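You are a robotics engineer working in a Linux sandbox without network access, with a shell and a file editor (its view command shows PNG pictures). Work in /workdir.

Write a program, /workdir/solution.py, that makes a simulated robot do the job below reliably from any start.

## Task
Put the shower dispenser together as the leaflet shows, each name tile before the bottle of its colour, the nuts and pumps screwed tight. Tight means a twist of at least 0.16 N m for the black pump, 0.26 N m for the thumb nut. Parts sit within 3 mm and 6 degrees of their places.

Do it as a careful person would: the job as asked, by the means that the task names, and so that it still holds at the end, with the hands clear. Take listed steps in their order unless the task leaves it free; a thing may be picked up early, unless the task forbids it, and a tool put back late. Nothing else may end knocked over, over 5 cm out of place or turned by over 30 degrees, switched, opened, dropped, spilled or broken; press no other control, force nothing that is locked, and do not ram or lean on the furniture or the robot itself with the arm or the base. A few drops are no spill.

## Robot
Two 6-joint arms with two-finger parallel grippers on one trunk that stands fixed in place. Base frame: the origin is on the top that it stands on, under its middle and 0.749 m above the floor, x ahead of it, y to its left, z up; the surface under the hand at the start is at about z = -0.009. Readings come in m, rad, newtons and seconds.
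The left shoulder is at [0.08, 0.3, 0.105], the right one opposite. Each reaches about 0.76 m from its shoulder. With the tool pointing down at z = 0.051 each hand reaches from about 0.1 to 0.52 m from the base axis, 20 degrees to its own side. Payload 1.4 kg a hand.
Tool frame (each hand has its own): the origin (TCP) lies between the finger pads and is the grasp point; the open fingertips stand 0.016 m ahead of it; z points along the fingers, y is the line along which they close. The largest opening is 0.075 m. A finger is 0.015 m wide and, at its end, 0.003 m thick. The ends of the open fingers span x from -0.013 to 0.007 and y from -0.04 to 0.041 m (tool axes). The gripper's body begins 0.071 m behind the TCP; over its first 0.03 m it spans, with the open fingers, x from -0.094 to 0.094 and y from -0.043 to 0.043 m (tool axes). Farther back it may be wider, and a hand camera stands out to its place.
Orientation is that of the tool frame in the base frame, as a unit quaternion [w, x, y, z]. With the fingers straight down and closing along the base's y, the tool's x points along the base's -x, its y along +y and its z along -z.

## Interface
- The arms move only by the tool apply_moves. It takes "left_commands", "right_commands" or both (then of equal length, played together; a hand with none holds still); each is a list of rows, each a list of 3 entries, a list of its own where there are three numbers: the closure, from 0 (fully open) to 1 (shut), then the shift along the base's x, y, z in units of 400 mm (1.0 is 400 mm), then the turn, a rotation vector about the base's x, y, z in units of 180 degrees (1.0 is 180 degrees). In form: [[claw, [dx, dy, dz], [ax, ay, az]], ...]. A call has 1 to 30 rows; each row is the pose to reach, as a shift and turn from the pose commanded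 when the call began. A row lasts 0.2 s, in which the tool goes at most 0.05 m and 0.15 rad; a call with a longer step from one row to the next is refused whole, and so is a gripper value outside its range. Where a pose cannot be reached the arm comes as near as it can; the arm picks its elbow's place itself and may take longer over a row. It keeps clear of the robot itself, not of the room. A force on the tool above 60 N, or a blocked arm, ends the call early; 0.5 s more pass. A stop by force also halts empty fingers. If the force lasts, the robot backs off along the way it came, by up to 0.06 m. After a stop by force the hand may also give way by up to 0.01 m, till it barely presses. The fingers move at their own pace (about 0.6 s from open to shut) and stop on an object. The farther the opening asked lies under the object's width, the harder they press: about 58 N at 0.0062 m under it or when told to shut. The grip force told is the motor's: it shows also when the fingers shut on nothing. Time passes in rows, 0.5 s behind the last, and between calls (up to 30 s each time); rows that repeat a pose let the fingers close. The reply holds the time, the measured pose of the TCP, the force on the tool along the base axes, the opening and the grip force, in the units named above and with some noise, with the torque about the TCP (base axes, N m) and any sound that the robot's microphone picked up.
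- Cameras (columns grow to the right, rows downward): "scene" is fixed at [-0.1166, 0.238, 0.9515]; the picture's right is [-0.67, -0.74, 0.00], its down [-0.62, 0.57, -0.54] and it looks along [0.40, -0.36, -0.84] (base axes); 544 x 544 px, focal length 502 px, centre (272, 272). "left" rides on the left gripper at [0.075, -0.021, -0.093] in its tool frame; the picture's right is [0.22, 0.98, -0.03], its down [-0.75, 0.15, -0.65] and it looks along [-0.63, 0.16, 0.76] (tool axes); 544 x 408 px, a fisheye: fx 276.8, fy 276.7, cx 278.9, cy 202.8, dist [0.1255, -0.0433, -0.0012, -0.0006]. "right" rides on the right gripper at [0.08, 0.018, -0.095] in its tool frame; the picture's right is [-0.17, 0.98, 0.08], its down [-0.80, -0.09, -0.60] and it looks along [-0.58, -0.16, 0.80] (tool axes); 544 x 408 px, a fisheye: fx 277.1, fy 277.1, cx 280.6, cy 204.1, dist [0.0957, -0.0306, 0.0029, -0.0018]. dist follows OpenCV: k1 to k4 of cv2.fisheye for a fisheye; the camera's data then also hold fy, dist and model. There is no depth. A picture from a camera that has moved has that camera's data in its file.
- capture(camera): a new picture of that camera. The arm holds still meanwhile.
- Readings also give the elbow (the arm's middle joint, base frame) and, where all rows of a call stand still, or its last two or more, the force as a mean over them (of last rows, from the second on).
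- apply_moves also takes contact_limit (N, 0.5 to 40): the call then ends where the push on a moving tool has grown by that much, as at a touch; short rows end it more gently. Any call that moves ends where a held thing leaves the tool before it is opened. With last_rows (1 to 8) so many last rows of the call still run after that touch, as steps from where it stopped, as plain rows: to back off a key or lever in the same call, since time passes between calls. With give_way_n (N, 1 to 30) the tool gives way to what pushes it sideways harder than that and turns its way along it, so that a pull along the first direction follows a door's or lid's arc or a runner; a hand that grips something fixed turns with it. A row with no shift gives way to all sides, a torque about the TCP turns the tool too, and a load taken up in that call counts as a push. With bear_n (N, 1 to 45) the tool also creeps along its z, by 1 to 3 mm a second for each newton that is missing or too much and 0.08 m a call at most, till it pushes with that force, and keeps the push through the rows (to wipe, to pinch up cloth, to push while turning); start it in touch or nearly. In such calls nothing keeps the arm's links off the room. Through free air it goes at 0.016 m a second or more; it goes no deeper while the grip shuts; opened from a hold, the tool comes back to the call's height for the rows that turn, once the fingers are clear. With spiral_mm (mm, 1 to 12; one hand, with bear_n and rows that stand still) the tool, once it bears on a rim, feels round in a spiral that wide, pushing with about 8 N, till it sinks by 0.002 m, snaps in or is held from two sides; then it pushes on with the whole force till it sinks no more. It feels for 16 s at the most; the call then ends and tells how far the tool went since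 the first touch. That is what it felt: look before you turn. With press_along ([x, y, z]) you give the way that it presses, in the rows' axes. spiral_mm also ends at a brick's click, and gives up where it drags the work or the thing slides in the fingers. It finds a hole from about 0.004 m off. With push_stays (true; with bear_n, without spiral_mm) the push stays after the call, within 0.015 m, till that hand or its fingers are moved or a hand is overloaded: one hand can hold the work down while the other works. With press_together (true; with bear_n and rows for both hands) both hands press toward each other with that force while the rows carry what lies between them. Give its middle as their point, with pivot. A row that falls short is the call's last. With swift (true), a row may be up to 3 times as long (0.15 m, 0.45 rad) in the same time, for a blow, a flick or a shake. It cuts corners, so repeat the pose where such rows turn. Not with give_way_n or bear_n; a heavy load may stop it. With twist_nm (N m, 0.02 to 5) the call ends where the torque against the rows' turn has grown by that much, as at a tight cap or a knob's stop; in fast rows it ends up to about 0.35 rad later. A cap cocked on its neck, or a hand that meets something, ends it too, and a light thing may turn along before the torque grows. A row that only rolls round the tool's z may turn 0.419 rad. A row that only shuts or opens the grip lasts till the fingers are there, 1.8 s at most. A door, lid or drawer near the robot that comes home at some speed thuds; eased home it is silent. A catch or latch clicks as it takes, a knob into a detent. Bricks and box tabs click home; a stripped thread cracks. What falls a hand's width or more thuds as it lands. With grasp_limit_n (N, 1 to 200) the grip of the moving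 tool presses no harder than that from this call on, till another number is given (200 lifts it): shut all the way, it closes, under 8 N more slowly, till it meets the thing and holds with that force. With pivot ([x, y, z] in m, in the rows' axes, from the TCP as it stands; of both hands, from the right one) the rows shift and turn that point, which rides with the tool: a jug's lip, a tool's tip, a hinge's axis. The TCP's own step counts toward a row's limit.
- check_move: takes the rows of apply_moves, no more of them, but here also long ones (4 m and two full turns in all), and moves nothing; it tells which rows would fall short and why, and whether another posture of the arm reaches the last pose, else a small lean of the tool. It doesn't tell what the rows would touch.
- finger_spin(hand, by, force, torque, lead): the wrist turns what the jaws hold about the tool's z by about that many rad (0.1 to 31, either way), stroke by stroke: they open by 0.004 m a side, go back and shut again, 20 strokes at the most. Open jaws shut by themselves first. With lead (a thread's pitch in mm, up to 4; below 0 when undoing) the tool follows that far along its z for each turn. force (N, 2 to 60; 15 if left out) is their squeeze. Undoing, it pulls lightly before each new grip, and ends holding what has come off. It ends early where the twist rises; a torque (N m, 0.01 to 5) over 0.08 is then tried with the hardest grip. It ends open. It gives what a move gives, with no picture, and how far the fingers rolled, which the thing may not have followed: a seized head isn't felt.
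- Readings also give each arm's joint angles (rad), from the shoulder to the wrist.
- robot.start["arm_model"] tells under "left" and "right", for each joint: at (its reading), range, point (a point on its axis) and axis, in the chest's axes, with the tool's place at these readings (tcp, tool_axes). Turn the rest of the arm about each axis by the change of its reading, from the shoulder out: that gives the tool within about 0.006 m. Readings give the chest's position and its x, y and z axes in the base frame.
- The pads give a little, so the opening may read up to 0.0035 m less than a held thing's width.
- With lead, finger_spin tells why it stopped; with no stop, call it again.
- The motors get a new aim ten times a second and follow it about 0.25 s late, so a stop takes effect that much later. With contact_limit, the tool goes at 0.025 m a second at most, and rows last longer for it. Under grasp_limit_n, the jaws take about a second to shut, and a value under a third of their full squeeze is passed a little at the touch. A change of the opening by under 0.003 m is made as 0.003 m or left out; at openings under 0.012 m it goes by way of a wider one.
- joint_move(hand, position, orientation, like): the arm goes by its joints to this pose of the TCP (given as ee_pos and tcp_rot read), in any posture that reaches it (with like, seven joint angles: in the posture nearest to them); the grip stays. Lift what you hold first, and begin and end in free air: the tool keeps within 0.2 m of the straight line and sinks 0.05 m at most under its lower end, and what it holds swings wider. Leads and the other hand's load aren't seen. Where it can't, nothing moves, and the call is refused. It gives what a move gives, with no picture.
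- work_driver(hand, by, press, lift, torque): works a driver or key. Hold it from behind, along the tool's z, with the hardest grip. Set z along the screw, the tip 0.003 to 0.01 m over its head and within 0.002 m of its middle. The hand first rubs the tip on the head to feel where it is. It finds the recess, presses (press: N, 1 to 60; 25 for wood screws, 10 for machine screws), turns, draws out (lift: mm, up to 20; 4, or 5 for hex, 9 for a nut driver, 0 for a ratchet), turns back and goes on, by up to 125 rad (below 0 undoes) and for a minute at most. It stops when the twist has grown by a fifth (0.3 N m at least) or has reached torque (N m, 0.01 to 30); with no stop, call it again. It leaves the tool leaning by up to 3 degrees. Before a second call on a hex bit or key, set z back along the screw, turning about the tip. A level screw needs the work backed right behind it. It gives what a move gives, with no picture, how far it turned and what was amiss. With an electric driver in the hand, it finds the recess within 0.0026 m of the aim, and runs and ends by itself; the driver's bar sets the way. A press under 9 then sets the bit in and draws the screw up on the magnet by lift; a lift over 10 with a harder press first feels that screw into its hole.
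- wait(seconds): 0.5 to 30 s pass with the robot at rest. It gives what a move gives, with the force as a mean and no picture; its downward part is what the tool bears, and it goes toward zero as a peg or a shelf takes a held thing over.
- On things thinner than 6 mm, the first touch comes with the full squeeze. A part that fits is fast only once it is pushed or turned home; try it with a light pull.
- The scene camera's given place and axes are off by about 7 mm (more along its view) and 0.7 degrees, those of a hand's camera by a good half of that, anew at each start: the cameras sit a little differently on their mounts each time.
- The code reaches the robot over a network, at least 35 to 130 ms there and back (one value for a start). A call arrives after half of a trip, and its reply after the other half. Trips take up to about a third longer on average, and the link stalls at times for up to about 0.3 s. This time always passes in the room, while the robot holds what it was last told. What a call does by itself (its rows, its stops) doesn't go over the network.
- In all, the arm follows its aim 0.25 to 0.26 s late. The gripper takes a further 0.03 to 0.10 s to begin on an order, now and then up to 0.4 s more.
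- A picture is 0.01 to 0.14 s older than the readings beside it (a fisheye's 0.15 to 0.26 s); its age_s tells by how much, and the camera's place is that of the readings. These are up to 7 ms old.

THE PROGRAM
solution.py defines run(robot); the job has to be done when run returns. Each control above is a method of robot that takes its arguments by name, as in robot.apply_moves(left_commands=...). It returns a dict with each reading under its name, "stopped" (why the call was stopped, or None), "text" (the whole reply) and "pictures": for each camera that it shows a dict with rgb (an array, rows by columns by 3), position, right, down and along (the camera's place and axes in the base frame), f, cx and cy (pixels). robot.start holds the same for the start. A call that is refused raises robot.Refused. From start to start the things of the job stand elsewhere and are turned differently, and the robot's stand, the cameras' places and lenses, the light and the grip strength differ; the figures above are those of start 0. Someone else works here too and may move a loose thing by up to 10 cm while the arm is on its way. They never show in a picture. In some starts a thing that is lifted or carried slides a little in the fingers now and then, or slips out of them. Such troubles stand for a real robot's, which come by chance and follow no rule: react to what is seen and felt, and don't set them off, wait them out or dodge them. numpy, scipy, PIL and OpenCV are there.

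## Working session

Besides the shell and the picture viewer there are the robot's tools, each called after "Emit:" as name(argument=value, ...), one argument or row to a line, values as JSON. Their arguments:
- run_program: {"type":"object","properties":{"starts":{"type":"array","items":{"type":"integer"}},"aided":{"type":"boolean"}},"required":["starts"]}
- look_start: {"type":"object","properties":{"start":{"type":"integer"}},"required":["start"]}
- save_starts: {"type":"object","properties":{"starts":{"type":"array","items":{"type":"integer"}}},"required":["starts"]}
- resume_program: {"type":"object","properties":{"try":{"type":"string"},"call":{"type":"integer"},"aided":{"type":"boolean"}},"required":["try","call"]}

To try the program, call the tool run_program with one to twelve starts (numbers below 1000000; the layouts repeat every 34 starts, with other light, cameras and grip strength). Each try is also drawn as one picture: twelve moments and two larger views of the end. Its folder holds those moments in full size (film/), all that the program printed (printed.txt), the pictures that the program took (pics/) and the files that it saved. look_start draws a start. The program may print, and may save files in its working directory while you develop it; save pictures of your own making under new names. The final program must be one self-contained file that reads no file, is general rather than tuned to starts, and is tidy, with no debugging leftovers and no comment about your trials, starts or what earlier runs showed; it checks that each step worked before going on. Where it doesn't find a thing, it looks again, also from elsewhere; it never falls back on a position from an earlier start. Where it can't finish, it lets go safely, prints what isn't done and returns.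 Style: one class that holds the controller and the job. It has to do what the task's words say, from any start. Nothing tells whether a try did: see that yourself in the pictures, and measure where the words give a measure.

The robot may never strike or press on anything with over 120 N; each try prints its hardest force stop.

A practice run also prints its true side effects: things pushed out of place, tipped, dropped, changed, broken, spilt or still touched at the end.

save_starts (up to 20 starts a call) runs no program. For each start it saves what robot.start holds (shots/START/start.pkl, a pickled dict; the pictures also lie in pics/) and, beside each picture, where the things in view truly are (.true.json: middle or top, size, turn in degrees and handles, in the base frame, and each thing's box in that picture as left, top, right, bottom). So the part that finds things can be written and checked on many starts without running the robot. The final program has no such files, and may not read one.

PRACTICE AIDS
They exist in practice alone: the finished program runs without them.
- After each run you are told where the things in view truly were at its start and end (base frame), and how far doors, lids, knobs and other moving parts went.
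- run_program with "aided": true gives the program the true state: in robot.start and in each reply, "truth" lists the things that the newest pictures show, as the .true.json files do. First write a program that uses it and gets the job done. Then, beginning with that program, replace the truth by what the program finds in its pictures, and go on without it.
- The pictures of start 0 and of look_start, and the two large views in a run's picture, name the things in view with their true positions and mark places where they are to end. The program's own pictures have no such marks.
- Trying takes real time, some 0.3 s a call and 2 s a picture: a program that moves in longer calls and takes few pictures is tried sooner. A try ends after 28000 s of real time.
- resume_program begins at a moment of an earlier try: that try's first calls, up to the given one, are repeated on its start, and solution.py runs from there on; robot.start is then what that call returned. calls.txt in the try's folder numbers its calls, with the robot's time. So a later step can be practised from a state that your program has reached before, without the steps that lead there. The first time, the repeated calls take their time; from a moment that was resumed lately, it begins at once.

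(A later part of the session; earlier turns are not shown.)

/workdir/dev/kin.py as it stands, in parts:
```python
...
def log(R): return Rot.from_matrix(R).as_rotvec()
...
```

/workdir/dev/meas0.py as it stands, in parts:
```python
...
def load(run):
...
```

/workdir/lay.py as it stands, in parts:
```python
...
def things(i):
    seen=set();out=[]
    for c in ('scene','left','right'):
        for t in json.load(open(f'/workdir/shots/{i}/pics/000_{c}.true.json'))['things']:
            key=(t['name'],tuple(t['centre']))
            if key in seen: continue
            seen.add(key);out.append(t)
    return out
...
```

```bash
cd /workdir && for f in ex core ba2 ba3 ba4 cam meas0 meas1 mont; do echo "#### $f"; cat dev/$f.py; done; cat lay.py; ls runs v
```

```text
#### ex
from kin import *
import pickle,time
class Ex:
    def __init__(s,robot):
        s.robot=robot;s.r=robot.start
        s.cmd={h:(np.array(s.r[h+'_ee_pos']),quat(s.r[h+'_tcp_rot'])) for h in SIDE}
        s.claw={h:0. for h in SIDE};s.log=[]
    def pose(s,h): return np.array(s.r[h+'_ee_pos']),quat(s.r[h+'_tcp_rot'])
    def send(s,paths,**kw):
        for h,v in paths.items():
            o=[s.cmd[h]]
            for p,R in v:
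                p0,R0=o[-1];w=log(R@R0.T);n=int(max(np.linalg.norm(p-p0)/.049,np.linalg.norm(w)/.148))+1
                o+=[(p0+(p-p0)*i/n,rv(w*i/n)@R0) for i in range(1,n+1)]
            paths[h]=o[1:]
        n=max(len(v) for v in paths.values())
        paths={h:v+[v[-1]]*(n-len(v)) for h,v in paths.items()}
        for i in range(0,n,30):
            a={}
            for h,v in paths.items():
                p0,R0=s.cmd[h]
                a[h+'_commands']=[[s.claw[h],((p-p0)/.4).tolist(),(log(R@R0.T)/np.pi).tolist()] for p,R in v[i:i+30]]
                s.cmd[h]=v[i:i+30][-1]
            s.r=s.robot.apply_moves(**a,**kw)
            if s.r['stopped']: print('STOP',s.r['stopped']);break
    def jpath(s,h,q):
        q0=ik(h,*s.cmd[h]);n=1
        while True:
            P=[fk(h,q0+(q-q0)*i/n) for i in range(n+1)]
            if all(np.linalg.norm(a[0]-b[0])<.045 and np.linalg.norm(log(a[1]@b[1].T))<.14 for a,b in zip(P,P[1:])): return P[1:]
            n+=1
    def lpath(s,h,p,R,st=.03):
        p0,R0=s.cmd[h];w=log(R@R0.T);n=int(max(np.linalg.norm(p-p0)/st,np.linalg.norm(w)/.13))+1
        return [(p0+(p-p0)*i/n,rv(w*i/n)@R0) for i in range(1,n+1)]
    def jm(s,**qs): s.send({h:s.jpath(h,np.array(q,float))+[fk(h,q)]*2 for h,q in qs.items()})
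    def lm(s,h,p,R,st=.03,**kw): s.send({h:s.lpath(h,np.array(p),R,st)},**kw)
    def grip(s,h,c,**kw): s.claw[h]=c; s.send({h:[s.cmd[h]]},**kw)
    def cap(s,c,tag=''):
        r=s.robot.capture(camera=c)
        s.log.append(dict(cam=c,tag=tag,pic=r['pictures'][c],truth=r.get('truth'),r={k:v for k,v in s.r.items() if k not in('pictures','truth')},cmd=dict(s.cmd)))
        return s.log[-1]
    def save(s): pickle.dump(s.log,open('log.pkl','wb'))
#### core
import os
os.environ.setdefault('OPENBLAS_NUM_THREADS','1')
import glob,pickle,sys,time,json
for _f in sorted(glob.glob('/workdir/src/[0-4]*.py')): exec(compile(open(_f).read(),_f,'exec'))
from mont import mont
np.set_printoptions(precision=3,suppress=True,linewidth=170)
def gam(im,g=.7): return (255*(im/255.)**g).astype(np.uint8)
def overlay(view,items,size=400,pad=12,blockers=(),box_=None):
    tr=[outline(view,s,p,blockers) for s,p in items]
    P=np.vstack([t.pixels for t in tr]+[np.zeros((0,2))])
    if box_ is not None: lo,hi=np.array(box_[0],float),np.array(box_[1],float)
    elif len(P)<2: lo,hi=np.zeros(2),np.array([544.,408])
    else: lo,hi=P.min(0)-pad,P.max(0)+pad
    k=size/max(hi-lo);c=(lo+hi)/2
    M=np.array([[k,0,size/2-k*c[0]],[0,k,size/2-k*c[1]]])
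    im=gam(cv2.warpAffine(np.ascontiguousarray(view.rgb[...,::-1]),M,(size,size),flags=cv2.INTER_CUBIC))
    for t in tr:
        for p,a in zip(t.pixels,agreement(t)): cv2.circle(im,tuple(np.round((k*p+M[:,2])*4).astype(int)),5,(0,int(255*a),int(255*(1-a))),-1,cv2.LINE_AA,2)
    return im
#### ba2
from cam import *
import sys
np.set_printoptions(precision=2,suppress=True,linewidth=170)
def frames(h,q):
    e=np.array([np.cos(q[0]),np.sin(q[0]),0]);z=np.array([0,0,1.]);n=np.cross(z,e)
    d=lambda a:e*np.sin(a)+z*np.cos(a);a3=q[1]+q[2]+q[3]
    B=np.array([.06,.3*SIDE[h],.105]);S=B+.02*e;E=S+L1*d(q[1]);F=E+L2*d(q[1]+q[2]-BEND);W=F+L3*d(a3)
    R4=Rz(q[0])@Ry(a3);R=R4@Rx(q[4])@Rz(q[5])
    return np.array([B,S,E,F,W,W]),np.array([z,n,n,n,R4[:,0],R[:,2]]),W+R@WT,R
def grav(h,q):
    P,A,p,R=frames(h,q)
    ms=[(1.47,(P[1]+P[2])/2,1),(.98,(P[2]+P[3])/2,2),(.47,P[3]+.8*(P[4]-P[3]),3),(.4,P[4]+.036*R[:,2],4),(.7,P[4]+R@[.005,0,.07],5)]
    return np.array([sum(A[j]@np.cross(c-P[j],[0,0,-9.81*m]) for m,c,k in ms if k>=j) for j in range(6)])
def solve(V,M,feat,sig,zt,verbose=True):
    n=len(V);Ph=[feat(v) for v in V];nt=Ph[0].shape[1];N=6*n+2*(nt+6)+1
    x=np.zeros(N);x[-1]=zt
    pri=np.r_[np.tile(np.radians(sig),n),np.tile(np.r_[np.full(nt,.05),[.003]*3,[.006]*3],2),.0005]
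    x0=x.copy()
    for it in range(20):
        C=[]
        for i,v in enumerate(V):
            o=6*n+(nt+6)*(v['h']=='left');m=x[o+nt:o+nt+6]
            dq=x[6*i:6*i+6]+Ph[i]@x[o:o+nt];v['dq']=dq
            P,A,p,R=frames(v['h'],v['q']+dq)
            cp=p+R@(v['R'].T@(v['cp']-v['p'])+m[:3]);cR=R@rv(m[3:])@v['R'].T@v['cR']
            J=np.r_[np.cross(A,cp-P).T,A.T];Jm=np.kron(np.eye(2),R)
            C.append((cp,cR,np.c_[J,J@Ph[i],Jm],np.r_[6*i:6*i+6,o:o+nt+6]));v['tp'],v['tR'],v['tcp'],v['tcR']=p,R,cp,cR
        H=np.diag(1/pri**2);g=(x-x0)/pri**2;rs=[]
        s=max(.002,.06*.7**it)
        for i,j,ra,rb in M:
            ca,Ra,Ja,_=C[i];cb,Rb,Jb,_=C[j]
            d=ra@Ra.T;D=d*(x[-1]-ca[2])/d[:,2:];Y=ca+D-cb;ln=np.linalg.norm(Y,axis=1)[:,None];b=rb@Rb.T
            e1=np.cross(b,ca-cb);e1/=np.linalg.norm(e1,axis=1)[:,None];E=np.stack([e1,np.cross(b,e1)],1)
            r=np.einsum('nij,nj->ni',E,Y/ln)
            G=(E-r[:,:,None]*(Y/ln)[:,None])/ln[:,None]
            Jz=np.einsum('nij,nj->ni',G,d/d[:,2:]);Gp=G.copy();Gp[:,:,2]-=Jz
            J=np.concatenate([np.concatenate([Gp,np.cross(D[:,None],Gp)],2)@Ja,np.concatenate([-G,-np.cross(b[:,None],E)],2)@Jb,Jz[:,:,None]],2)
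            w=np.c_[1/(1+(r[:,0]/s)**2/2),1/(1+(r**2).sum(1)/s**2/2)]/s*.5;rs.append(np.abs(r))
            J=(J*w[:,:,None]).reshape(2*len(r),-1);ix=np.r_[C[i][3],C[j][3],N-1]
            np.add.at(H,np.ix_(ix,ix),J.T@J);np.add.at(g,ix,J.T@(r*w).ravel())
        x-=np.linalg.solve(H,g)
    cnt=np.zeros(n)
    for i,j,a,b in M:cnt[i]+=len(a);cnt[j]+=len(a)
    print('med res mm',1000*np.median(np.concatenate(rs),0),'z',x[-1])
    E=np.degrees(x[:6*n].reshape(-1,6))
    for h in('right','left'):
        o=6*n+(nt+6)*(h=='left');I=[i for i,v in enumerate(V) if v['h']==h and cnt[i]>150]
        print(h,len(I),'theta',np.degrees(x[o:o+nt]),'mount',1000*x[o+nt:o+nt+3],np.degrees(x[o+nt+3:o+nt+6]),'\n   eps sd',E[I].std(0))
        print('   tcp err',np.mean([1000*(V[i]['tp']-V[i]['p']) for i in I],0),np.mean([np.degrees(np.linalg.norm(log(V[i]['tR']@V[i]['R'].T))) for i in I]))
    return cnt
if __name__=='__main__':
  for run,zt in(('16',-.008),('33',-.007),('3',-.006)):
    V,M=pickle.load(open(f'../runs/005_start{run}/m.pkl','rb'))
    cnt=solve(V,M,lambda v:np.c_[np.eye(6),np.diag(grav(v['h'],v['q']))[:,1:5]],[.5]*6,zt)
    pickle.dump((V,cnt),open(f'../runs/005_start{run}/ba.pkl','wb'))
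    if run=='33':
        im=np.full((4*200,6*250,3),255,np.uint8)
        for i,v in enumerate(V):
            if cnt[i]<150: continue
            t=grav(v['h'],v['q'])
            for j in range(6):
                for r,f in enumerate([t[j]/[1,10,10,3,1.5,.1][j],np.degrees(v['qc']-v['q'])[j]/2,v['q'][j]/2.2]):
                    cv2.circle(im,(int(250*j+125+120*f),int(266*r+133-np.degrees(v['dq'][j])*30)),2,(255,0,0) if v['h']=='left' else (0,0,255),-1)
                    cv2.rectangle(im,(250*j,266*r),(250*j+250,266*r+266),(0,0,0),1)
        cv2.imwrite('../v/a.png',im)
#### ba3
from ba2 import *
import time
cv2.setNumThreads(1)
res=.002
xs=np.arange(.8,-.1,-res);ys=np.arange(.9,-.9,-res)
def ortho(c,m,z):
    G=np.stack(list(np.meshgrid(xs[::2]-res/2,ys[::2]-res/2,indexing='ij'))+[np.full((len(xs)//2,len(ys)//2),z)],-1)
    uv=cv2.resize(c.proj(G).astype(np.float32),None,fx=2,fy=2);far=cv2.resize(np.linalg.norm(G-c.p,axis=-1).astype(np.float32),None,fx=2,fy=2)
    g=np.log(cv2.cvtColor(c.rgb,cv2.COLOR_RGB2GRAY).astype(np.float32)+8)
    o=cv2.remap(cv2.GaussianBlur(g,(0,0),.6),uv,None,cv2.INTER_LINEAR,borderMode=cv2.BORDER_REPLICATE);mm=cv2.remap(m,uv,None,cv2.INTER_NEAREST)
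    o=cv2.GaussianBlur(o,(0,0),.7)-cv2.GaussianBlur(o,(0,0),3)
    mm[(far>2.2*c.p[2])|(np.abs(o)>.11)]=0
    return o,cv2.erode(mm,np.ones((27,27))),far
run=sys.argv[1];zt=float(sys.argv[2])
L=[l for l in pickle.load(open(run+'/log.pkl','rb')) if l['tag']=='cal']
V,_=pickle.load(open(run+'/m.pkl','rb'))
cs=[];ms=[]
for l,v in zip(L,V):
    c=Cam(l['pic']);p,R=v['p'],v['R']
    m=np.full(c.rgb.shape[:2],255,np.uint8)
    for sg in(1,-1):
        P=np.array([[x,sg*y,z] for z,X,Y in((.018,(-.014,.009),(.035,.044)),(-.06,(-.09,.006),(.033,.072))) for x in X for y in Y])
        cv2.fillConvexPoly(m,cv2.convexHull(c.proj(P@R.T+p).astype(np.int32)),0)
    m[310:]=0;cs.append(c);ms.append(m)
for S,th in((30,.7),(6,.7),(3,.7)):
    O=[ortho(c,m,zt) for c,m in zip(cs,ms)]
    if S==3: cv2.imwrite('../v/o5.png',np.vstack([np.clip(128+900*O[k][0],0,255)*np.where(O[k][1]>0,1,.5) for k in (5,50)]))
    MM={}
    for r in range(44,len(xs)-44,12):
        for c_ in range(44,len(ys)-44,12):
            I=sorted([i for i in range(len(O)) if O[i][1][r,c_]],key=lambda i:O[i][2][r,c_])
            for a in I[:2]:
              T=O[a][0][r-12:r+13,c_-12:c_+13]
              if T.std()<.006: continue
              for b in I:
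                if b==a: continue
                n=cv2.matchTemplate(O[b][0][r-12-S:r+13+S,c_-12-S:c_+13+S],T,cv2.TM_CCOEFF_NORMED);_,mx,_,(u,w)=cv2.minMaxLoc(n)
                if mx<th or min(u,w)<1 or max(u,w)>2*S-1: continue
                k=n[w-1:w+2,u-1:u+2];xy=(k[2,2]+k[0,0]-k[0,2]-k[2,0])/4
                Hs=-np.array([[k[2,1]+k[0,1]-2*mx,xy],[xy,k[1,2]+k[1,0]-2*mx]])
                if np.linalg.eigvalsh(Hs)[0]<.05: continue
                d=np.linalg.solve(Hs,[(k[2,1]-k[0,1])/2,(k[1,2]-k[1,0])/2])+[w-S,u-S]
                P=np.array([xs[r],ys[c_],zt]);Q=P-np.r_[d*res,0]
                MM.setdefault((a,b),[]).append((unit((P-cs[a].p)@cs[a].R),unit((Q-cs[b].p)@cs[b].R)))
    M=[(a,b,np.array(l)[:,0],np.array(l)[:,1]) for (a,b),l in MM.items() if len(l)>=3]
    print(len(M),sum(len(m[2]) for m in M))
    cnt=solve(V,M,lambda v:np.c_[np.eye(6),np.diag(grav(v['h'],v['q']))[:,1:5]],[.5]*6,zt)
    for c,v in zip(cs,V): c.p,c.R=v['tcp'],v['tcR']
pickle.dump((V,M,cnt),open(run+'/m3.pkl','wb'))
#### ba4
from ba2 import *
ims=[]
for run,zt in(('16',-.008),('33',-.007),('3',-.006)):
    V,M,cnt=pickle.load(open(f'../runs/005_start{run}/m3.pkl','rb'))
    for i,v in enumerate(V): v['mv']=np.tanh((v['q']-V[i-1]['q'])/.02);v['t']=grav(v['h'],v['q'])
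    cnt=solve(V,M,lambda v:np.c_[np.eye(6),.05*np.diag(v['t']-[0,0,4,0,0,0])[:,1:5],.2*np.diag(np.tanh(v['t']/[1,.2,1,.05,.05,.005]))[:,[1,3,4,5]]],[.2]*6,zt)
    for h in SIDE:
        im=np.full((160,8*200,3),255,np.uint8);I=[v for i,v in enumerate(V) if cnt[i]>100 and v['h']==h];mu=np.mean([v['dq'] for v in I],0)
        for v in I:
            F=[(0,v['mv'][0]*.8+.02*np.random.randn()),(0,v['q'][0]),(1,v['t'][1]/10),(2,v['q'][2]-1.3),(3,v['t'][3]/2),(4,v['t'][4]/.8),(5,v['t'][5]/.05),(5,v['mv'][5]*.8+.02*np.random.randn())]
            for k,(j,f) in enumerate(F):
                cv2.circle(im,(int(200*k+100+95*f),int(80-np.degrees(v['dq']-mu)[j]*80)),2,(255,0,0) if v['mv'][j]>0 else (0,0,255),-1);cv2.rectangle(im,(200*k,0),(200*k+200,160),(0,0,0),1)
        ims.append(im)
cv2.imwrite('../v/a.png',np.vstack(ims))
#### cam
from kin import *
import cv2,pickle
class Cam:
    def __init__(s,pic):
        s.rgb=pic['rgb'];s.p=np.array(pic['position'],float)
        M=np.c_[pic['right'],pic['down'],pic['along']];U,_,V=np.linalg.svd(M);s.R=U@V
        s.f=np.array([pic['f'],pic.get('fy',pic['f'])]);s.c=np.array([pic['cx'],pic['cy']]);s.k=pic.get('dist')
    def pl(s,X):
        if s.k is None: return X[...,:2]/X[...,2:]*s.f+s.c
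        r=np.hypot(X[...,0],X[...,1])+1e-12;t=np.arctan2(r,X[...,2]);t2=np.minimum(t*t,2);k=s.k
        return X[...,:2]*(t*(1+t2*(k[0]+t2*(k[1]+t2*(k[2]+t2*k[3]))))/r)[...,None]*s.f+s.c
    def proj(s,P): return s.pl((np.asarray(P)-s.p)@s.R)
    def rl(s,uv):
        d=(np.asarray(uv,float)-s.c)/s.f;r=np.hypot(d[...,0],d[...,1])+1e-12
        if s.k is None:t=np.arctan(r)
        else:
            t=r.copy();k=s.k
            for _ in range(8): t2=t*t;t=r/(1+t2*(k[0]+t2*(k[1]+t2*(k[2]+t2*k[3]))))
        return np.concatenate([d*(np.sin(t)/r)[...,None],np.cos(t)[...,None]],-1)
    def ray(s,uv): return s.rl(uv)@s.R.T
    def hit(s,uv,z): d=s.ray(uv);return s.p+d*((z-s.p[2])/d[...,2:])
#### meas0
from core import *
def load(run):
    L=[l for l in pickle.load(open(f'/workdir/runs/005_start{run}/log.pkl','rb')) if l['tag']=='cal']
    V,M,cnt=pickle.load(open(f'/workdir/runs/005_start{run}/m3.pkl','rb'));out=[];T={}
    for l,v,c in zip(L,V,cnt):
        for t in l['truth']: T[t['name'],tuple(t['centre'])]=t
        if c<60: continue
        w=make_view(l['pic']);w.pose[:3,3]=v['tcp'];w.pose[:3,:3]=v['tcR'];tool=shift(*v['tp']);tool[:3,:3]=v['tR']
        w.free=free_mask(w,tool,.075);out.append(w)
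    return out,list(T.values())
if __name__=='__main__':
    V,T=load(33);s=.308/.3;zt=-.00655
    def plane(name,z,ext,res,n=1):
        t=[t for t in T if t['name']==name][0];pose=shift(*t['centre'][:2],zt)@turn('z',t['yaw']*DEG)
        x,y=np.meshgrid(np.arange(-ext[0],ext[0],res),np.arange(ext[1],-ext[1],-res));P=apply(pose,s*np.stack([x,y,0*x+z],-1))
        A=[];
        for v in V:
            uv=project(v,P);m=sample(v.free,uv,0)>0
            if m.mean()>.3: A.append(np.where(m[...,None],sample(v.rgb,uv).astype(np.float32),np.nan))
        im=gam(np.nan_to_num(np.nanmean(A,0))[...,::-1]).copy()
        for u in range(-20,21):
            for w in range(-10,11): cv2.circle(im,(round((u*.01+ext[0])/res),round((ext[1]-w*.01)/res)),1,(0,255,255) if u%5 and w%5 else (0,0,255),-1)
        return im
    cv2.imwrite('../v/a.png',np.vstack([plane('dispenser stand',.02,(.16,.07),.00025),plane('locking bar',.019,(.16,.03),.00025),plane('tile holder',.016,(.16,.04),.00025)]))
#### meas1
from meas0 import *
def pfit(f,p0,inst,free=(0,1,5),reaches=(.008,.005,.003,.002,.002,.002),sig=.002):
    names=list(p0);p=np.array([p0[k] for k in names]);pi=p.copy()
    mk=lambda p,s:make_shape(f(**dict(zip(names,p))),s)
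    sp=np.diag([.004,.004,.004,.05,.05,.05])[:,free]
    for I in inst: I['pose']=fit_outline(I['V'],mk(p,I['s']),I['pose'],sp,[.008,.004])[0]
    for r in reaches:
        n=len(p);N=n+len(free)*len(inst);H=np.eye(N)*1e2;H[:n,:n]=np.eye(n)/sig**2;g=np.zeros(N);g[:n]=(pi-p)/sig**2
        for k,I in enumerate(inst):
            S=mk(p,I['s']);D=[mk(p+1e-7*np.eye(n)[j],I['s']).edges-S.edges for j in range(n)];pose=I['pose']
            for v in I['V']:
                t=outline(v,S,pose)
                if len(t.points)<5: continue
                W=apply(pose,t.points);rp=max(2,r*277/length(W-v.pose[:3,3]).mean());pl,w=edge_candidates(t,rp)
                sl=np.stack([dot(project(v,W+1e-4*a)-t.pixels,t.normals) for a in(X,Y,Z)],1)/1e-4
                out=unit(t.points-S.edges[t.index,:3])
                J=np.zeros((len(W),N))
                for j in range(n): J[:,j]=dot(sl@pose[:3,:3],D[j][t.index,:3]+out*D[j][t.index,12:13])/1e-7
                J[:,n+k*len(free):n+(k+1)*len(free)]=np.c_[sl,np.cross(W-pose[:3,3],sl)][:,free]
                w=w*np.exp(-.5*(pl/(rp*.4))**2);w/=w.sum(1,keepdims=True)+.3
                H+=J.T@(J*w.sum(1)[:,None]);g+=J.T@dot(w,pl)
        d=np.linalg.solve(H,g);p=p+d[:n]
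        for k,I in enumerate(inst): I['pose']=nudge(I['pose'],np.eye(6)[:,free]@d[n+k*len(free):n+(k+1)*len(free)])
    print(f.__name__,{k:round(1000*float(v),1) for k,v in zip(names,p)})
    ims=[]
    for I in inst:
        S=mk(p,I['s']);v=max(I['V'],key=lambda v:len(outline(v,S,I['pose']).points)/length(v.pose[:3,3]-I['pose'][:3,3]))
        ims.append(overlay(v,[(S,I['pose'])]))
    return ims
def stand(L,W,H,pk,py,sy,sl,sw,pitch,px,pr,ph,sr,sh):
    P=[box((0,0,H/2),(L,W,H),.0091)]
    for i in(-1,0,1): P+=[recess(np.array([i*pitch,py,H]),pk,pk,.0085),recess(np.array([i*pitch,sy,H]),sl,sw,.008)]
    for i in(-1,1): P+=[cylinder(i*px,py,H,ph,pr,.01,ends=()),cylinder(i*px,py,ph,sh,sr,.008,ends=(1,),count=6),rim(np.array([i*px,py,ph]),pr,1,ANY,False,8)]
    return P
def bottle(w,h,ro,nr,top,ir):
    return [box((0,0,h/2),(w,w,h),.0062,ro),cylinder(0,0,h,top,nr,.0052,ends=()),rim(np.array([0,0,top]),ir)]
def bar(L,W,pitch,r,px,r2):
    return [box((0,0,.003),(L,W,.006),.01)]+[rim(np.array([i*pitch,0,.006]),r,1,ANY) for i in(-1,0,1)]+[rim(np.array([i*px,0,.006]),r2,count=8) for i in(-1,1)]
def nut(r,h,ir): return [cylinder(0,0,0,h,r,.005,YELLOW),rim(np.array([0,0,h]),ir,count=8)]
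if __name__=='__main__':
    R={run:(load(run),s,zt) for run,s,zt in((33,.308/.3,-.00655),(16,.283/.3,-.0082),(3,.315/.3,-.006))}
    def inst(key,z=None):
        return [dict(V=V,s=s,pose=shift(*t['centre'][:2],zt if z is None else t['foot_top_z'][0])@turn('z',t['yaw']*DEG)) for (V,T),s,zt in R.values() for t in T if key in t['name']]
    ims=pfit(stand,dict(L=.3,W=.11,H=.027,pk=.05,py=.016,sy=-.04,sl=.048,sw=.008,pitch=.075,px=.13,pr=.007,ph=.113,sr=.003,sh=.13),inst('stand'))
    ims+=pfit(bottle,dict(w=.048,h=.106,ro=.004,nr=.011,top=.132,ir=.008),inst('teal bottle')+inst('orange bottle'))[::2]
    ims+=pfit(bar,dict(L=.29,W=.038,pitch=.075,r=.0125,px=.13,r2=.004),inst('locking',1),(0,1,2,5))[:1]
    ims+=pfit(nut,dict(r=.013,h=.015,ir=.003),inst('nut'))[:1]
    mont(ims,4,'../v/b.jpg')
#### mont
import cv2,numpy as np,pickle,sys
def mont(ims,cols,out,labels=None,scale=1):
    L=[]
    H=max(i.shape[0] for i in ims);W=max(i.shape[1] for i in ims)
    for k,im in enumerate(ims):
        a=np.zeros((H,W,3),np.uint8);a[:im.shape[0],:im.shape[1]]=im
        if scale!=1:a=cv2.resize(a,None,fx=scale,fy=scale,interpolation=cv2.INTER_CUBIC if scale>1 else cv2.INTER_AREA)
        if labels is not None: cv2.putText(a,str(labels[k]),(4,16),0,.55,(0,255,255),1)
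        L.append(a)
    while len(L)%cols:L.append(np.zeros_like(L[0]))
    cv2.imwrite(out,np.vstack([np.hstack(L[j:j+cols]) for j in range(0,len(L),cols)]),[1,90] if out.endswith('jpg') else [])
if __name__=='__main__':
    log=pickle.load(open(sys.argv[1]+'/log.pkl','rb'));ids=eval(sys.argv[2])
    mont([log[i]['pic']['rgb'][...,::-1] for i in ids],int(sys.argv[3]),'/workdir/v/a.jpg',[f"{i} {log[i]['tag']}" for i in ids],float(sys.argv[4]) if len(sys.argv)>4 else 1)
import json,os,cv2,numpy as np,sys
def things(i):
    seen=set();out=[]
    for c in ('scene','left','right'):
        for t in json.load(open(f'/workdir/shots/{i}/pics/000_{c}.true.json'))['things']:
            key=(t['name'],tuple(t['centre']))
            if key in seen: continue
            seen.add(key);out.append(t)
    return out
def draw(i,S=230):
    W,H=int(1.7*S),int(0.95*S)
    im=np.full((H,W,3),255,np.uint8)
    P=lambda x,y:(int((0.85-y)*S),int((0.8-x)*S))
    col={'orange':(0,120,255),'cream':(100,200,200),'teal':(160,160,0),'black':(0,0,0),'thumb':(0,0,255),'locking':(200,0,200),'dispenser':(90,90,90),'tile':(30,80,130),'pump':(30,80,130),'bar':(30,80,130),'leaflet':(255,0,0)}
    for y in(.3,-.3):
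        cv2.circle(im,P(.06,y),int(.04*S),(0,0,0),-1)
        cv2.circle(im,P(.06,y),int(.48*S),(200,200,200),1)
    cv2.circle(im,P(0,0),int(.05*S),(100,0,0),-1)
    for t in things(i):
        c=t['centre'];s=t['size'];a=np.radians(t['yaw']);k=col[t['name'].split()[0]]
        if t['name']=='black pump':
            cv2.circle(im,P(c[0],c[1]),5,k,-1);continue
        if t['name']=='pump holder' and t['tilt']==90:
            cv2.circle(im,P(c[0],c[1]),int(.06*S),k,2 if t['foot_top_z'][1]>.15 else 1);continue
        u=np.array([np.cos(a),np.sin(a)])*s[0]/2;v=np.array([-np.sin(a),np.cos(a)])*s[1]/2
        pts=np.array([P(*(np.array(c[:2])+e*u+f*v)) for e,f in((1,1),(1,-1),(-1,-1),(-1,1))])
        if 'bottle' in t['name'] or 'nut' in t['name']: cv2.fillPoly(im,[pts],k)
        else: cv2.polylines(im,[pts],True,k,1)
    cv2.putText(im,str(i),(5,20),0,.7,(0,0,0),2);cv2.rectangle(im,(0,0),(W-1,H-1),(0,0,0),1)
    return im
if __name__=='__main__':
    ids=[i if i!=7 else 41 for i in range(34)]+[34,35]
    ims=[draw(i) for i in ids]
    cv2.imwrite('v/lay.png',np.vstack([np.hstack(ims[j:j+4]) for j in range(0,36,4)]))
runs:
003_start0
004_start0
005_start16
005_start3
005_start33
006_start3
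007_start3
008_start3
009_start3

v:
a.jpg
a.png
b.jpg
b.png
lay.png
m0.jpg
m1.jpg
m2.jpg
m3.jpg
m4.jpg
o0.png
o5.png
```

View /workdir/start0/pics/000_scene.png

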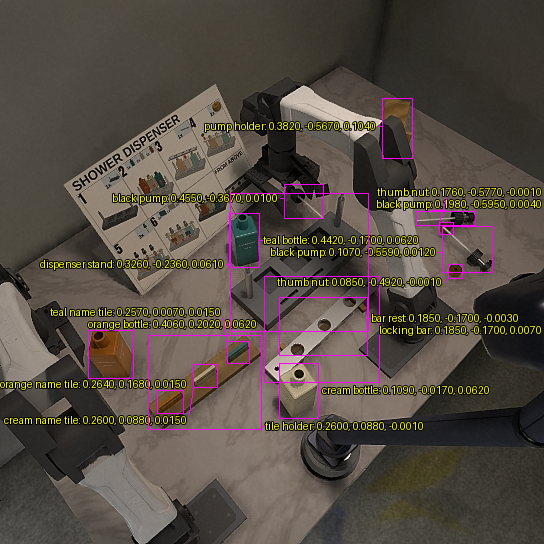

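View /workdir/v/lay.png

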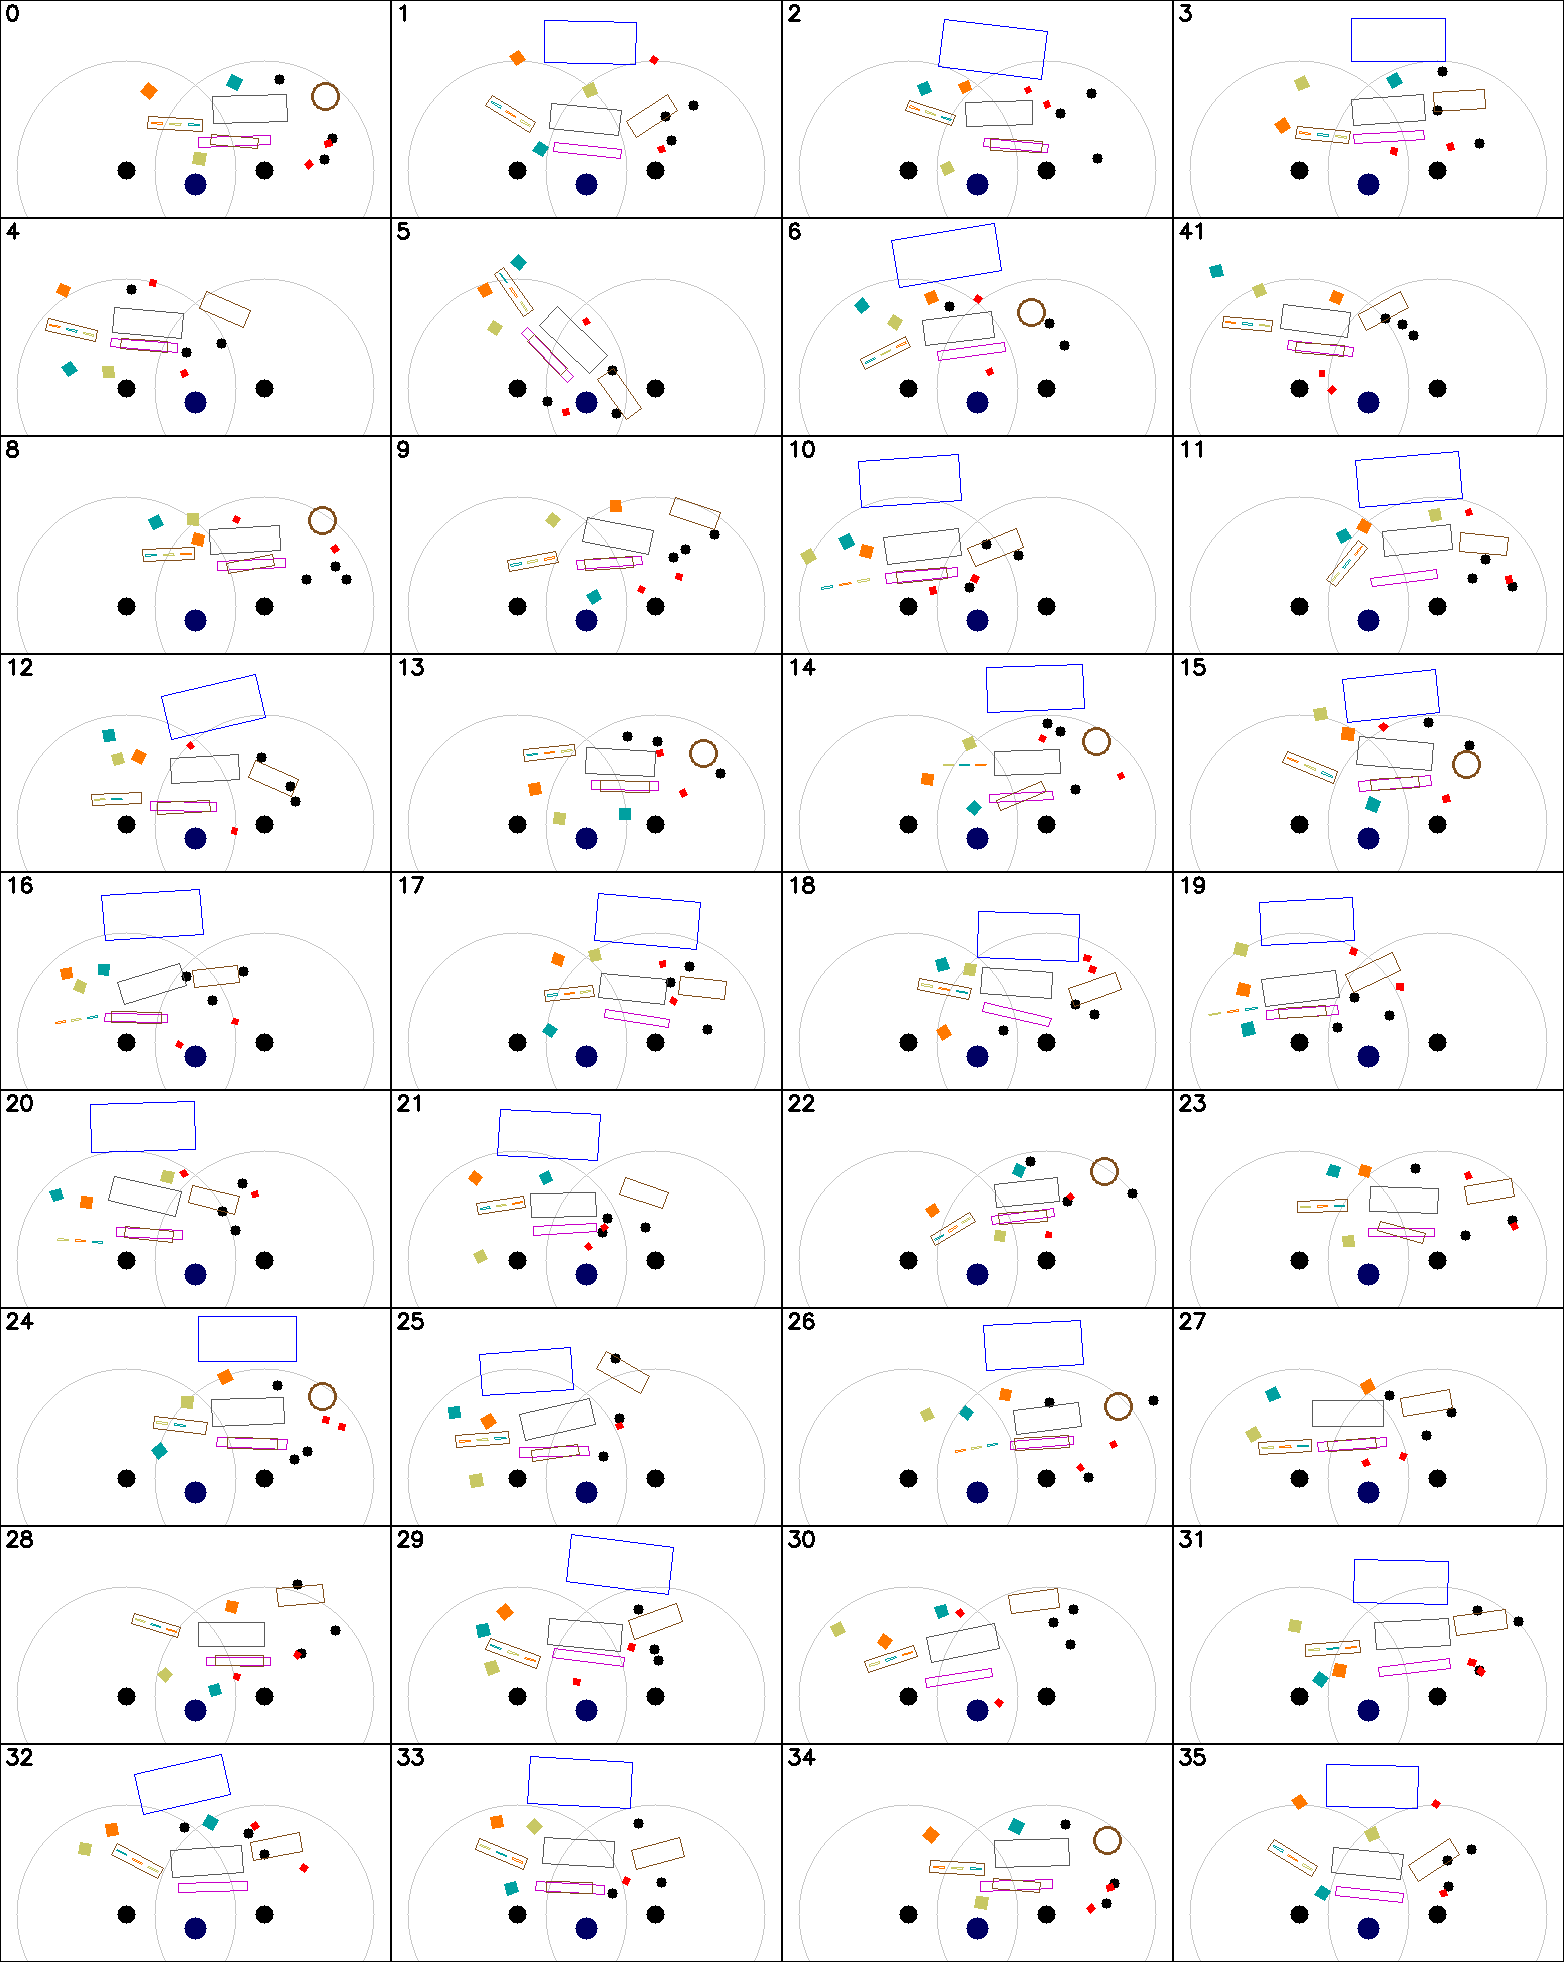

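```bash
cd /workdir && python -c "
import pickle
L=pickle.load(open('runs/004_start0/log.pkl','rb'))
print([(i,l['cam'],l['tag']) for i,l in enumerate(L)])
print(L[-1]['truth'][:3])
"; cat dev/kin.py; python -c "
import lay,json
for t in lay.things(0): print(t)"
```

```text
[(0, 'right', 'scanA'), (1, 'right', 'scanA'), (2, 'right', 'scanA'), (3, 'right', 'scanA'), (4, 'right', 'scanA'), (5, 'right', 'scanA'), (6, 'right', 'scanB'), (7, 'right', 'scanB'), (8, 'right', 'scanB'), (9, 'right', 'scanB'), (10, 'right', 'scanB'), (11, 'right', 'scanB'), (12, 'scene', ''), (13, 'right', 'pump'), (14, 'right', 'pump'), (15, 'right', 'pump'), (16, 'right', 'pump'), (17, 'right', 'nut'), (18, 'right', 'nut'), (19, 'right', 'stand'), (20, 'right', 'bar'), (21, 'right', 'stand'), (22, 'right', 'stand'), (23, 'right', 'leaflet'), (24, 'right', 'leaflet'), (25, 'left', 'bottle'), (26, 'left', 'tile'), (27, 'left', 'tile'), (28, 'left', 'gripper'), (29, 'scene', 'gripper'), (30, 'left', 'gripper'), (31, 'scene', 'gripper'), (32, 'left', 'gripper'), (33, 'scene', 'gripper'), (34, 'right', 'fingers'), (35, 'right', 'fingers'), (36, 'right', 'fingers'), (37, 'right', 'fingers')]
[{'name': 'orange bottle', 'centre': [0.406, 0.202, 0.062], 'size': [0.052, 0.052, 0.142], 'yaw': 49.0, 'tilt': 0, 'foot_top_z': [-0.009, 0.133]}, {'name': 'orange name tile', 'centre': [0.264, 0.168, 0.015], 'size': [0.05, 0.006, 0.037], 'yaw': -93.0, 'tilt': 0, 'foot_top_z': [-0.003, 0.034]}, {'name': 'cream bottle', 'centre': [0.109, -0.017, 0.062], 'size': [0.052, 0.052, 0.142], 'yaw': -9.0, 'tilt': 0, 'foot_top_z': [-0.009, 0.133]}]
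import numpy as np
from scipy.spatial.transform import Rotation as Rot
def rv(v): return Rot.from_rotvec(v).as_matrix()
def log(R): return Rot.from_matrix(R).as_rotvec()
def unit(v): v=np.asarray(v,float); return v/np.linalg.norm(v)
def quat(q): return Rot.from_quat([q[1],q[2],q[3],q[0]]).as_matrix()
def fk_model(m,q7,chest):
    R=np.eye(3);t=np.zeros(3)
    for a,p,q0,q in zip(m['axis'],m['point'],m['at'],q7):
        if not np.any(a): continue
        Rj=rv(unit(a)*(q-q0));p=np.array(p)
        t=t+R@(p-Rj@p);R=R@Rj
    return t+R@np.array(m['tcp'])+chest,R@np.array(m['tool_axes']).T
SIDE={'left':1,'right':-1}
L1,L2,L3,BEND=0.264,0.2522,0.074,0.2402
WT=np.array([0.044,0,0.1663])
def Rx(a): c,s=np.cos(a),np.sin(a); return np.array([[1,0,0],[0,c,-s],[0,s,c]])
def Ry(a): c,s=np.cos(a),np.sin(a); return np.array([[c,0,s],[0,1,0],[-s,0,c]])
def Rz(a): c,s=np.cos(a),np.sin(a); return np.array([[c,-s,0],[s,c,0],[0,0,1]])
def q_from(h,q7):
    g=-SIDE[h]; return np.array([g*q7[0],q7[1],q7[3],q7[4],g*(q7[5]-np.pi/2),g*q7[6]])
def limits(h):
    lo=np.array([-2.583,-1.536,0.035,-1.536,-1.536,-2.059]);hi=np.array([3.019,2.059,3.054,1.536,1.536,2.059])
    if h=='left': lo[0],hi[0]=-hi[0],-lo[0]
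    return lo,hi
def fk(h,q):
    e=np.array([np.cos(q[0]),np.sin(q[0]),0]);z=np.array([0,0,1.])
    d=lambda a:e*np.sin(a)+z*np.cos(a)
    a3=q[1]+q[2]+q[3]
    W=np.array([.06,.3*SIDE[h],.105])+.02*e+L1*d(q[1])+L2*d(q[1]+q[2]-BEND)+L3*d(a3)
    R=Rz(q[0])@Ry(a3)@Rx(q[4])@Rz(q[5])
    return W+R@WT,R
def ik(h,p,R):
    W=p-R@WT-np.array([.06,.3*SIDE[h],.105])
    az=np.arctan2(W[1],W[0]);M=Rz(az).T@R
    b=-np.arcsin(M[1,2]);a3=np.arctan2(M[0,2],M[2,2])%(2*np.pi);g=np.arctan2(M[1,0],M[1,1])
    r=np.hypot(W[0],W[1])-.02-L3*np.sin(a3);z=W[2]-L3*np.cos(a3)
    c=(r*r+z*z-L1*L1-L2*L2)/(2*L1*L2)
    if abs(c)>1: return None
    k=np.arccos(c);a1=np.arctan2(r,z)-np.arctan2(L2*np.sin(k),L1+L2*c)
    return np.array([az,a1,k+BEND,a3-a1-k-BEND,b,g])
def ok(h,q,m=0.02):
    lo,hi=limits(h); return q is not None and np.all(q>lo+m) and np.all(q<hi-m)
{'name': 'orange bottle', 'centre': [0.406, 0.202, 0.062], 'size': [0.052, 0.052, 0.142], 'yaw': 49.0, 'tilt': 0, 'foot_top_z': [-0.009, 0.133], 'box': [88, 330, 133, 378]}
{'name': 'orange name tile', 'centre': [0.264, 0.168, 0.015], 'size': [0.05, 0.006, 0.037], 'yaw': -93.0, 'tilt': 0, 'foot_top_z': [-0.003, 0.034], 'box': [157, 390, 183, 413]}
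{'name': 'cream bottle', 'centre': [0.109, -0.017, 0.062], 'size': [0.052, 0.052, 0.142], 'yaw': -9.0, 'tilt': 0, 'foot_top_z': [-0.009, 0.133], 'box': [279, 363, 318, 418]}
{'name': 'cream name tile', 'centre': [0.26, 0.088, 0.015], 'size': [0.05, 0.006, 0.037], 'yaw': -93.0, 'tilt': 0, 'foot_top_z': [-0.003, 0.034], 'box': [193, 364, 217, 387]}
{'name': 'teal bottle', 'centre': [0.442, -0.17, 0.062], 'size': [0.052, 0.052, 0.142], 'yaw': -24.0, 'tilt': 0, 'foot_top_z': [-0.009, 0.133], 'box': [229, 213, 259, 267]}
{'name': 'teal name tile', 'centre': [0.257, 0.007, 0.015], 'size': [0.05, 0.006, 0.037], 'yaw': 87.0, 'tilt': 0, 'foot_top_z': [-0.003, 0.034], 'box': [227, 341, 249, 363]}
{'name': 'locking bar', 'centre': [0.185, -0.17, 0.007], 'size': [0.313, 0.041, 0.006], 'yaw': 92.0, 'tilt': 0, 'foot_top_z': [0.004, 0.01], 'box': [264, 276, 379, 382]}
{'name': 'black pump', 'centre': [0.107, -0.559, 0.012], 'size': [0.033, 0.049, 0.141], 'yaw': -120.0, 'tilt': 101, 'foot_top_z': [-0.024, 0.049], 'box': [442, 226, 492, 272]}
{'name': 'black pump', 'centre': [0.198, -0.595, 0.004], 'size': [0.033, 0.049, 0.141], 'yaw': -37.0, 'tilt': 90, 'foot_top_z': [-0.022, 0.03], 'box': [416, 211, 475, 225]}
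{'name': 'black pump', 'centre': [0.455, -0.367, 0.01], 'size': [0.033, 0.049, 0.141], 'yaw': 59.0, 'tilt': 99, 'foot_top_z': [-0.024, 0.045], 'box': [284, 184, 323, 218]}
{'name': 'thumb nut', 'centre': [0.085, -0.492, -0.001], 'size': [0.029, 0.028, 0.016], 'yaw': 129.0, 'tilt': 0, 'foot_top_z': [-0.009, 0.007], 'box': [448, 264, 462, 278]}
{'name': 'thumb nut', 'centre': [0.176, -0.577, -0.001], 'size': [0.029, 0.028, 0.016], 'yaw': -165.0, 'tilt': 0, 'foot_top_z': [-0.009, 0.007], 'box': [439, 222, 453, 234]}
{'name': 'dispenser stand', 'centre': [0.326, -0.236, 0.061], 'size': [0.324, 0.119, 0.14], 'yaw': -88.0, 'tilt': 0, 'foot_top_z': [-0.009, 0.131], 'box': [230, 193, 368, 331]}
{'name': 'tile holder', 'centre': [0.26, 0.088, -0.001], 'size': [0.237, 0.054, 0.017], 'yaw': -93.0, 'tilt': 0, 'foot_top_z': [-0.009, 0.008], 'box': [148, 335, 261, 429]}
{'name': 'pump holder', 'centre': [0.382, -0.567, 0.104], 'size': [0.227, 0.086, 0.108], 'yaw': -57.0, 'tilt': 90, 'foot_top_z': [-0.009, 0.217], 'box': [382, 98, 412, 158]}
{'name': 'bar rest', 'centre': [0.185, -0.17, -0.003], 'size': [0.206, 0.046, 0.013], 'yaw': -95.0, 'tilt': 0, 'foot_top_z': [-0.009, 0.004], 'box': [279, 297, 367, 355]}
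```

```bash
cd /workdir && python dev/mont.py runs/004_start0 "[13,15,17,19,21,23,25,26,34]" 3
```

```text
(no output)
```

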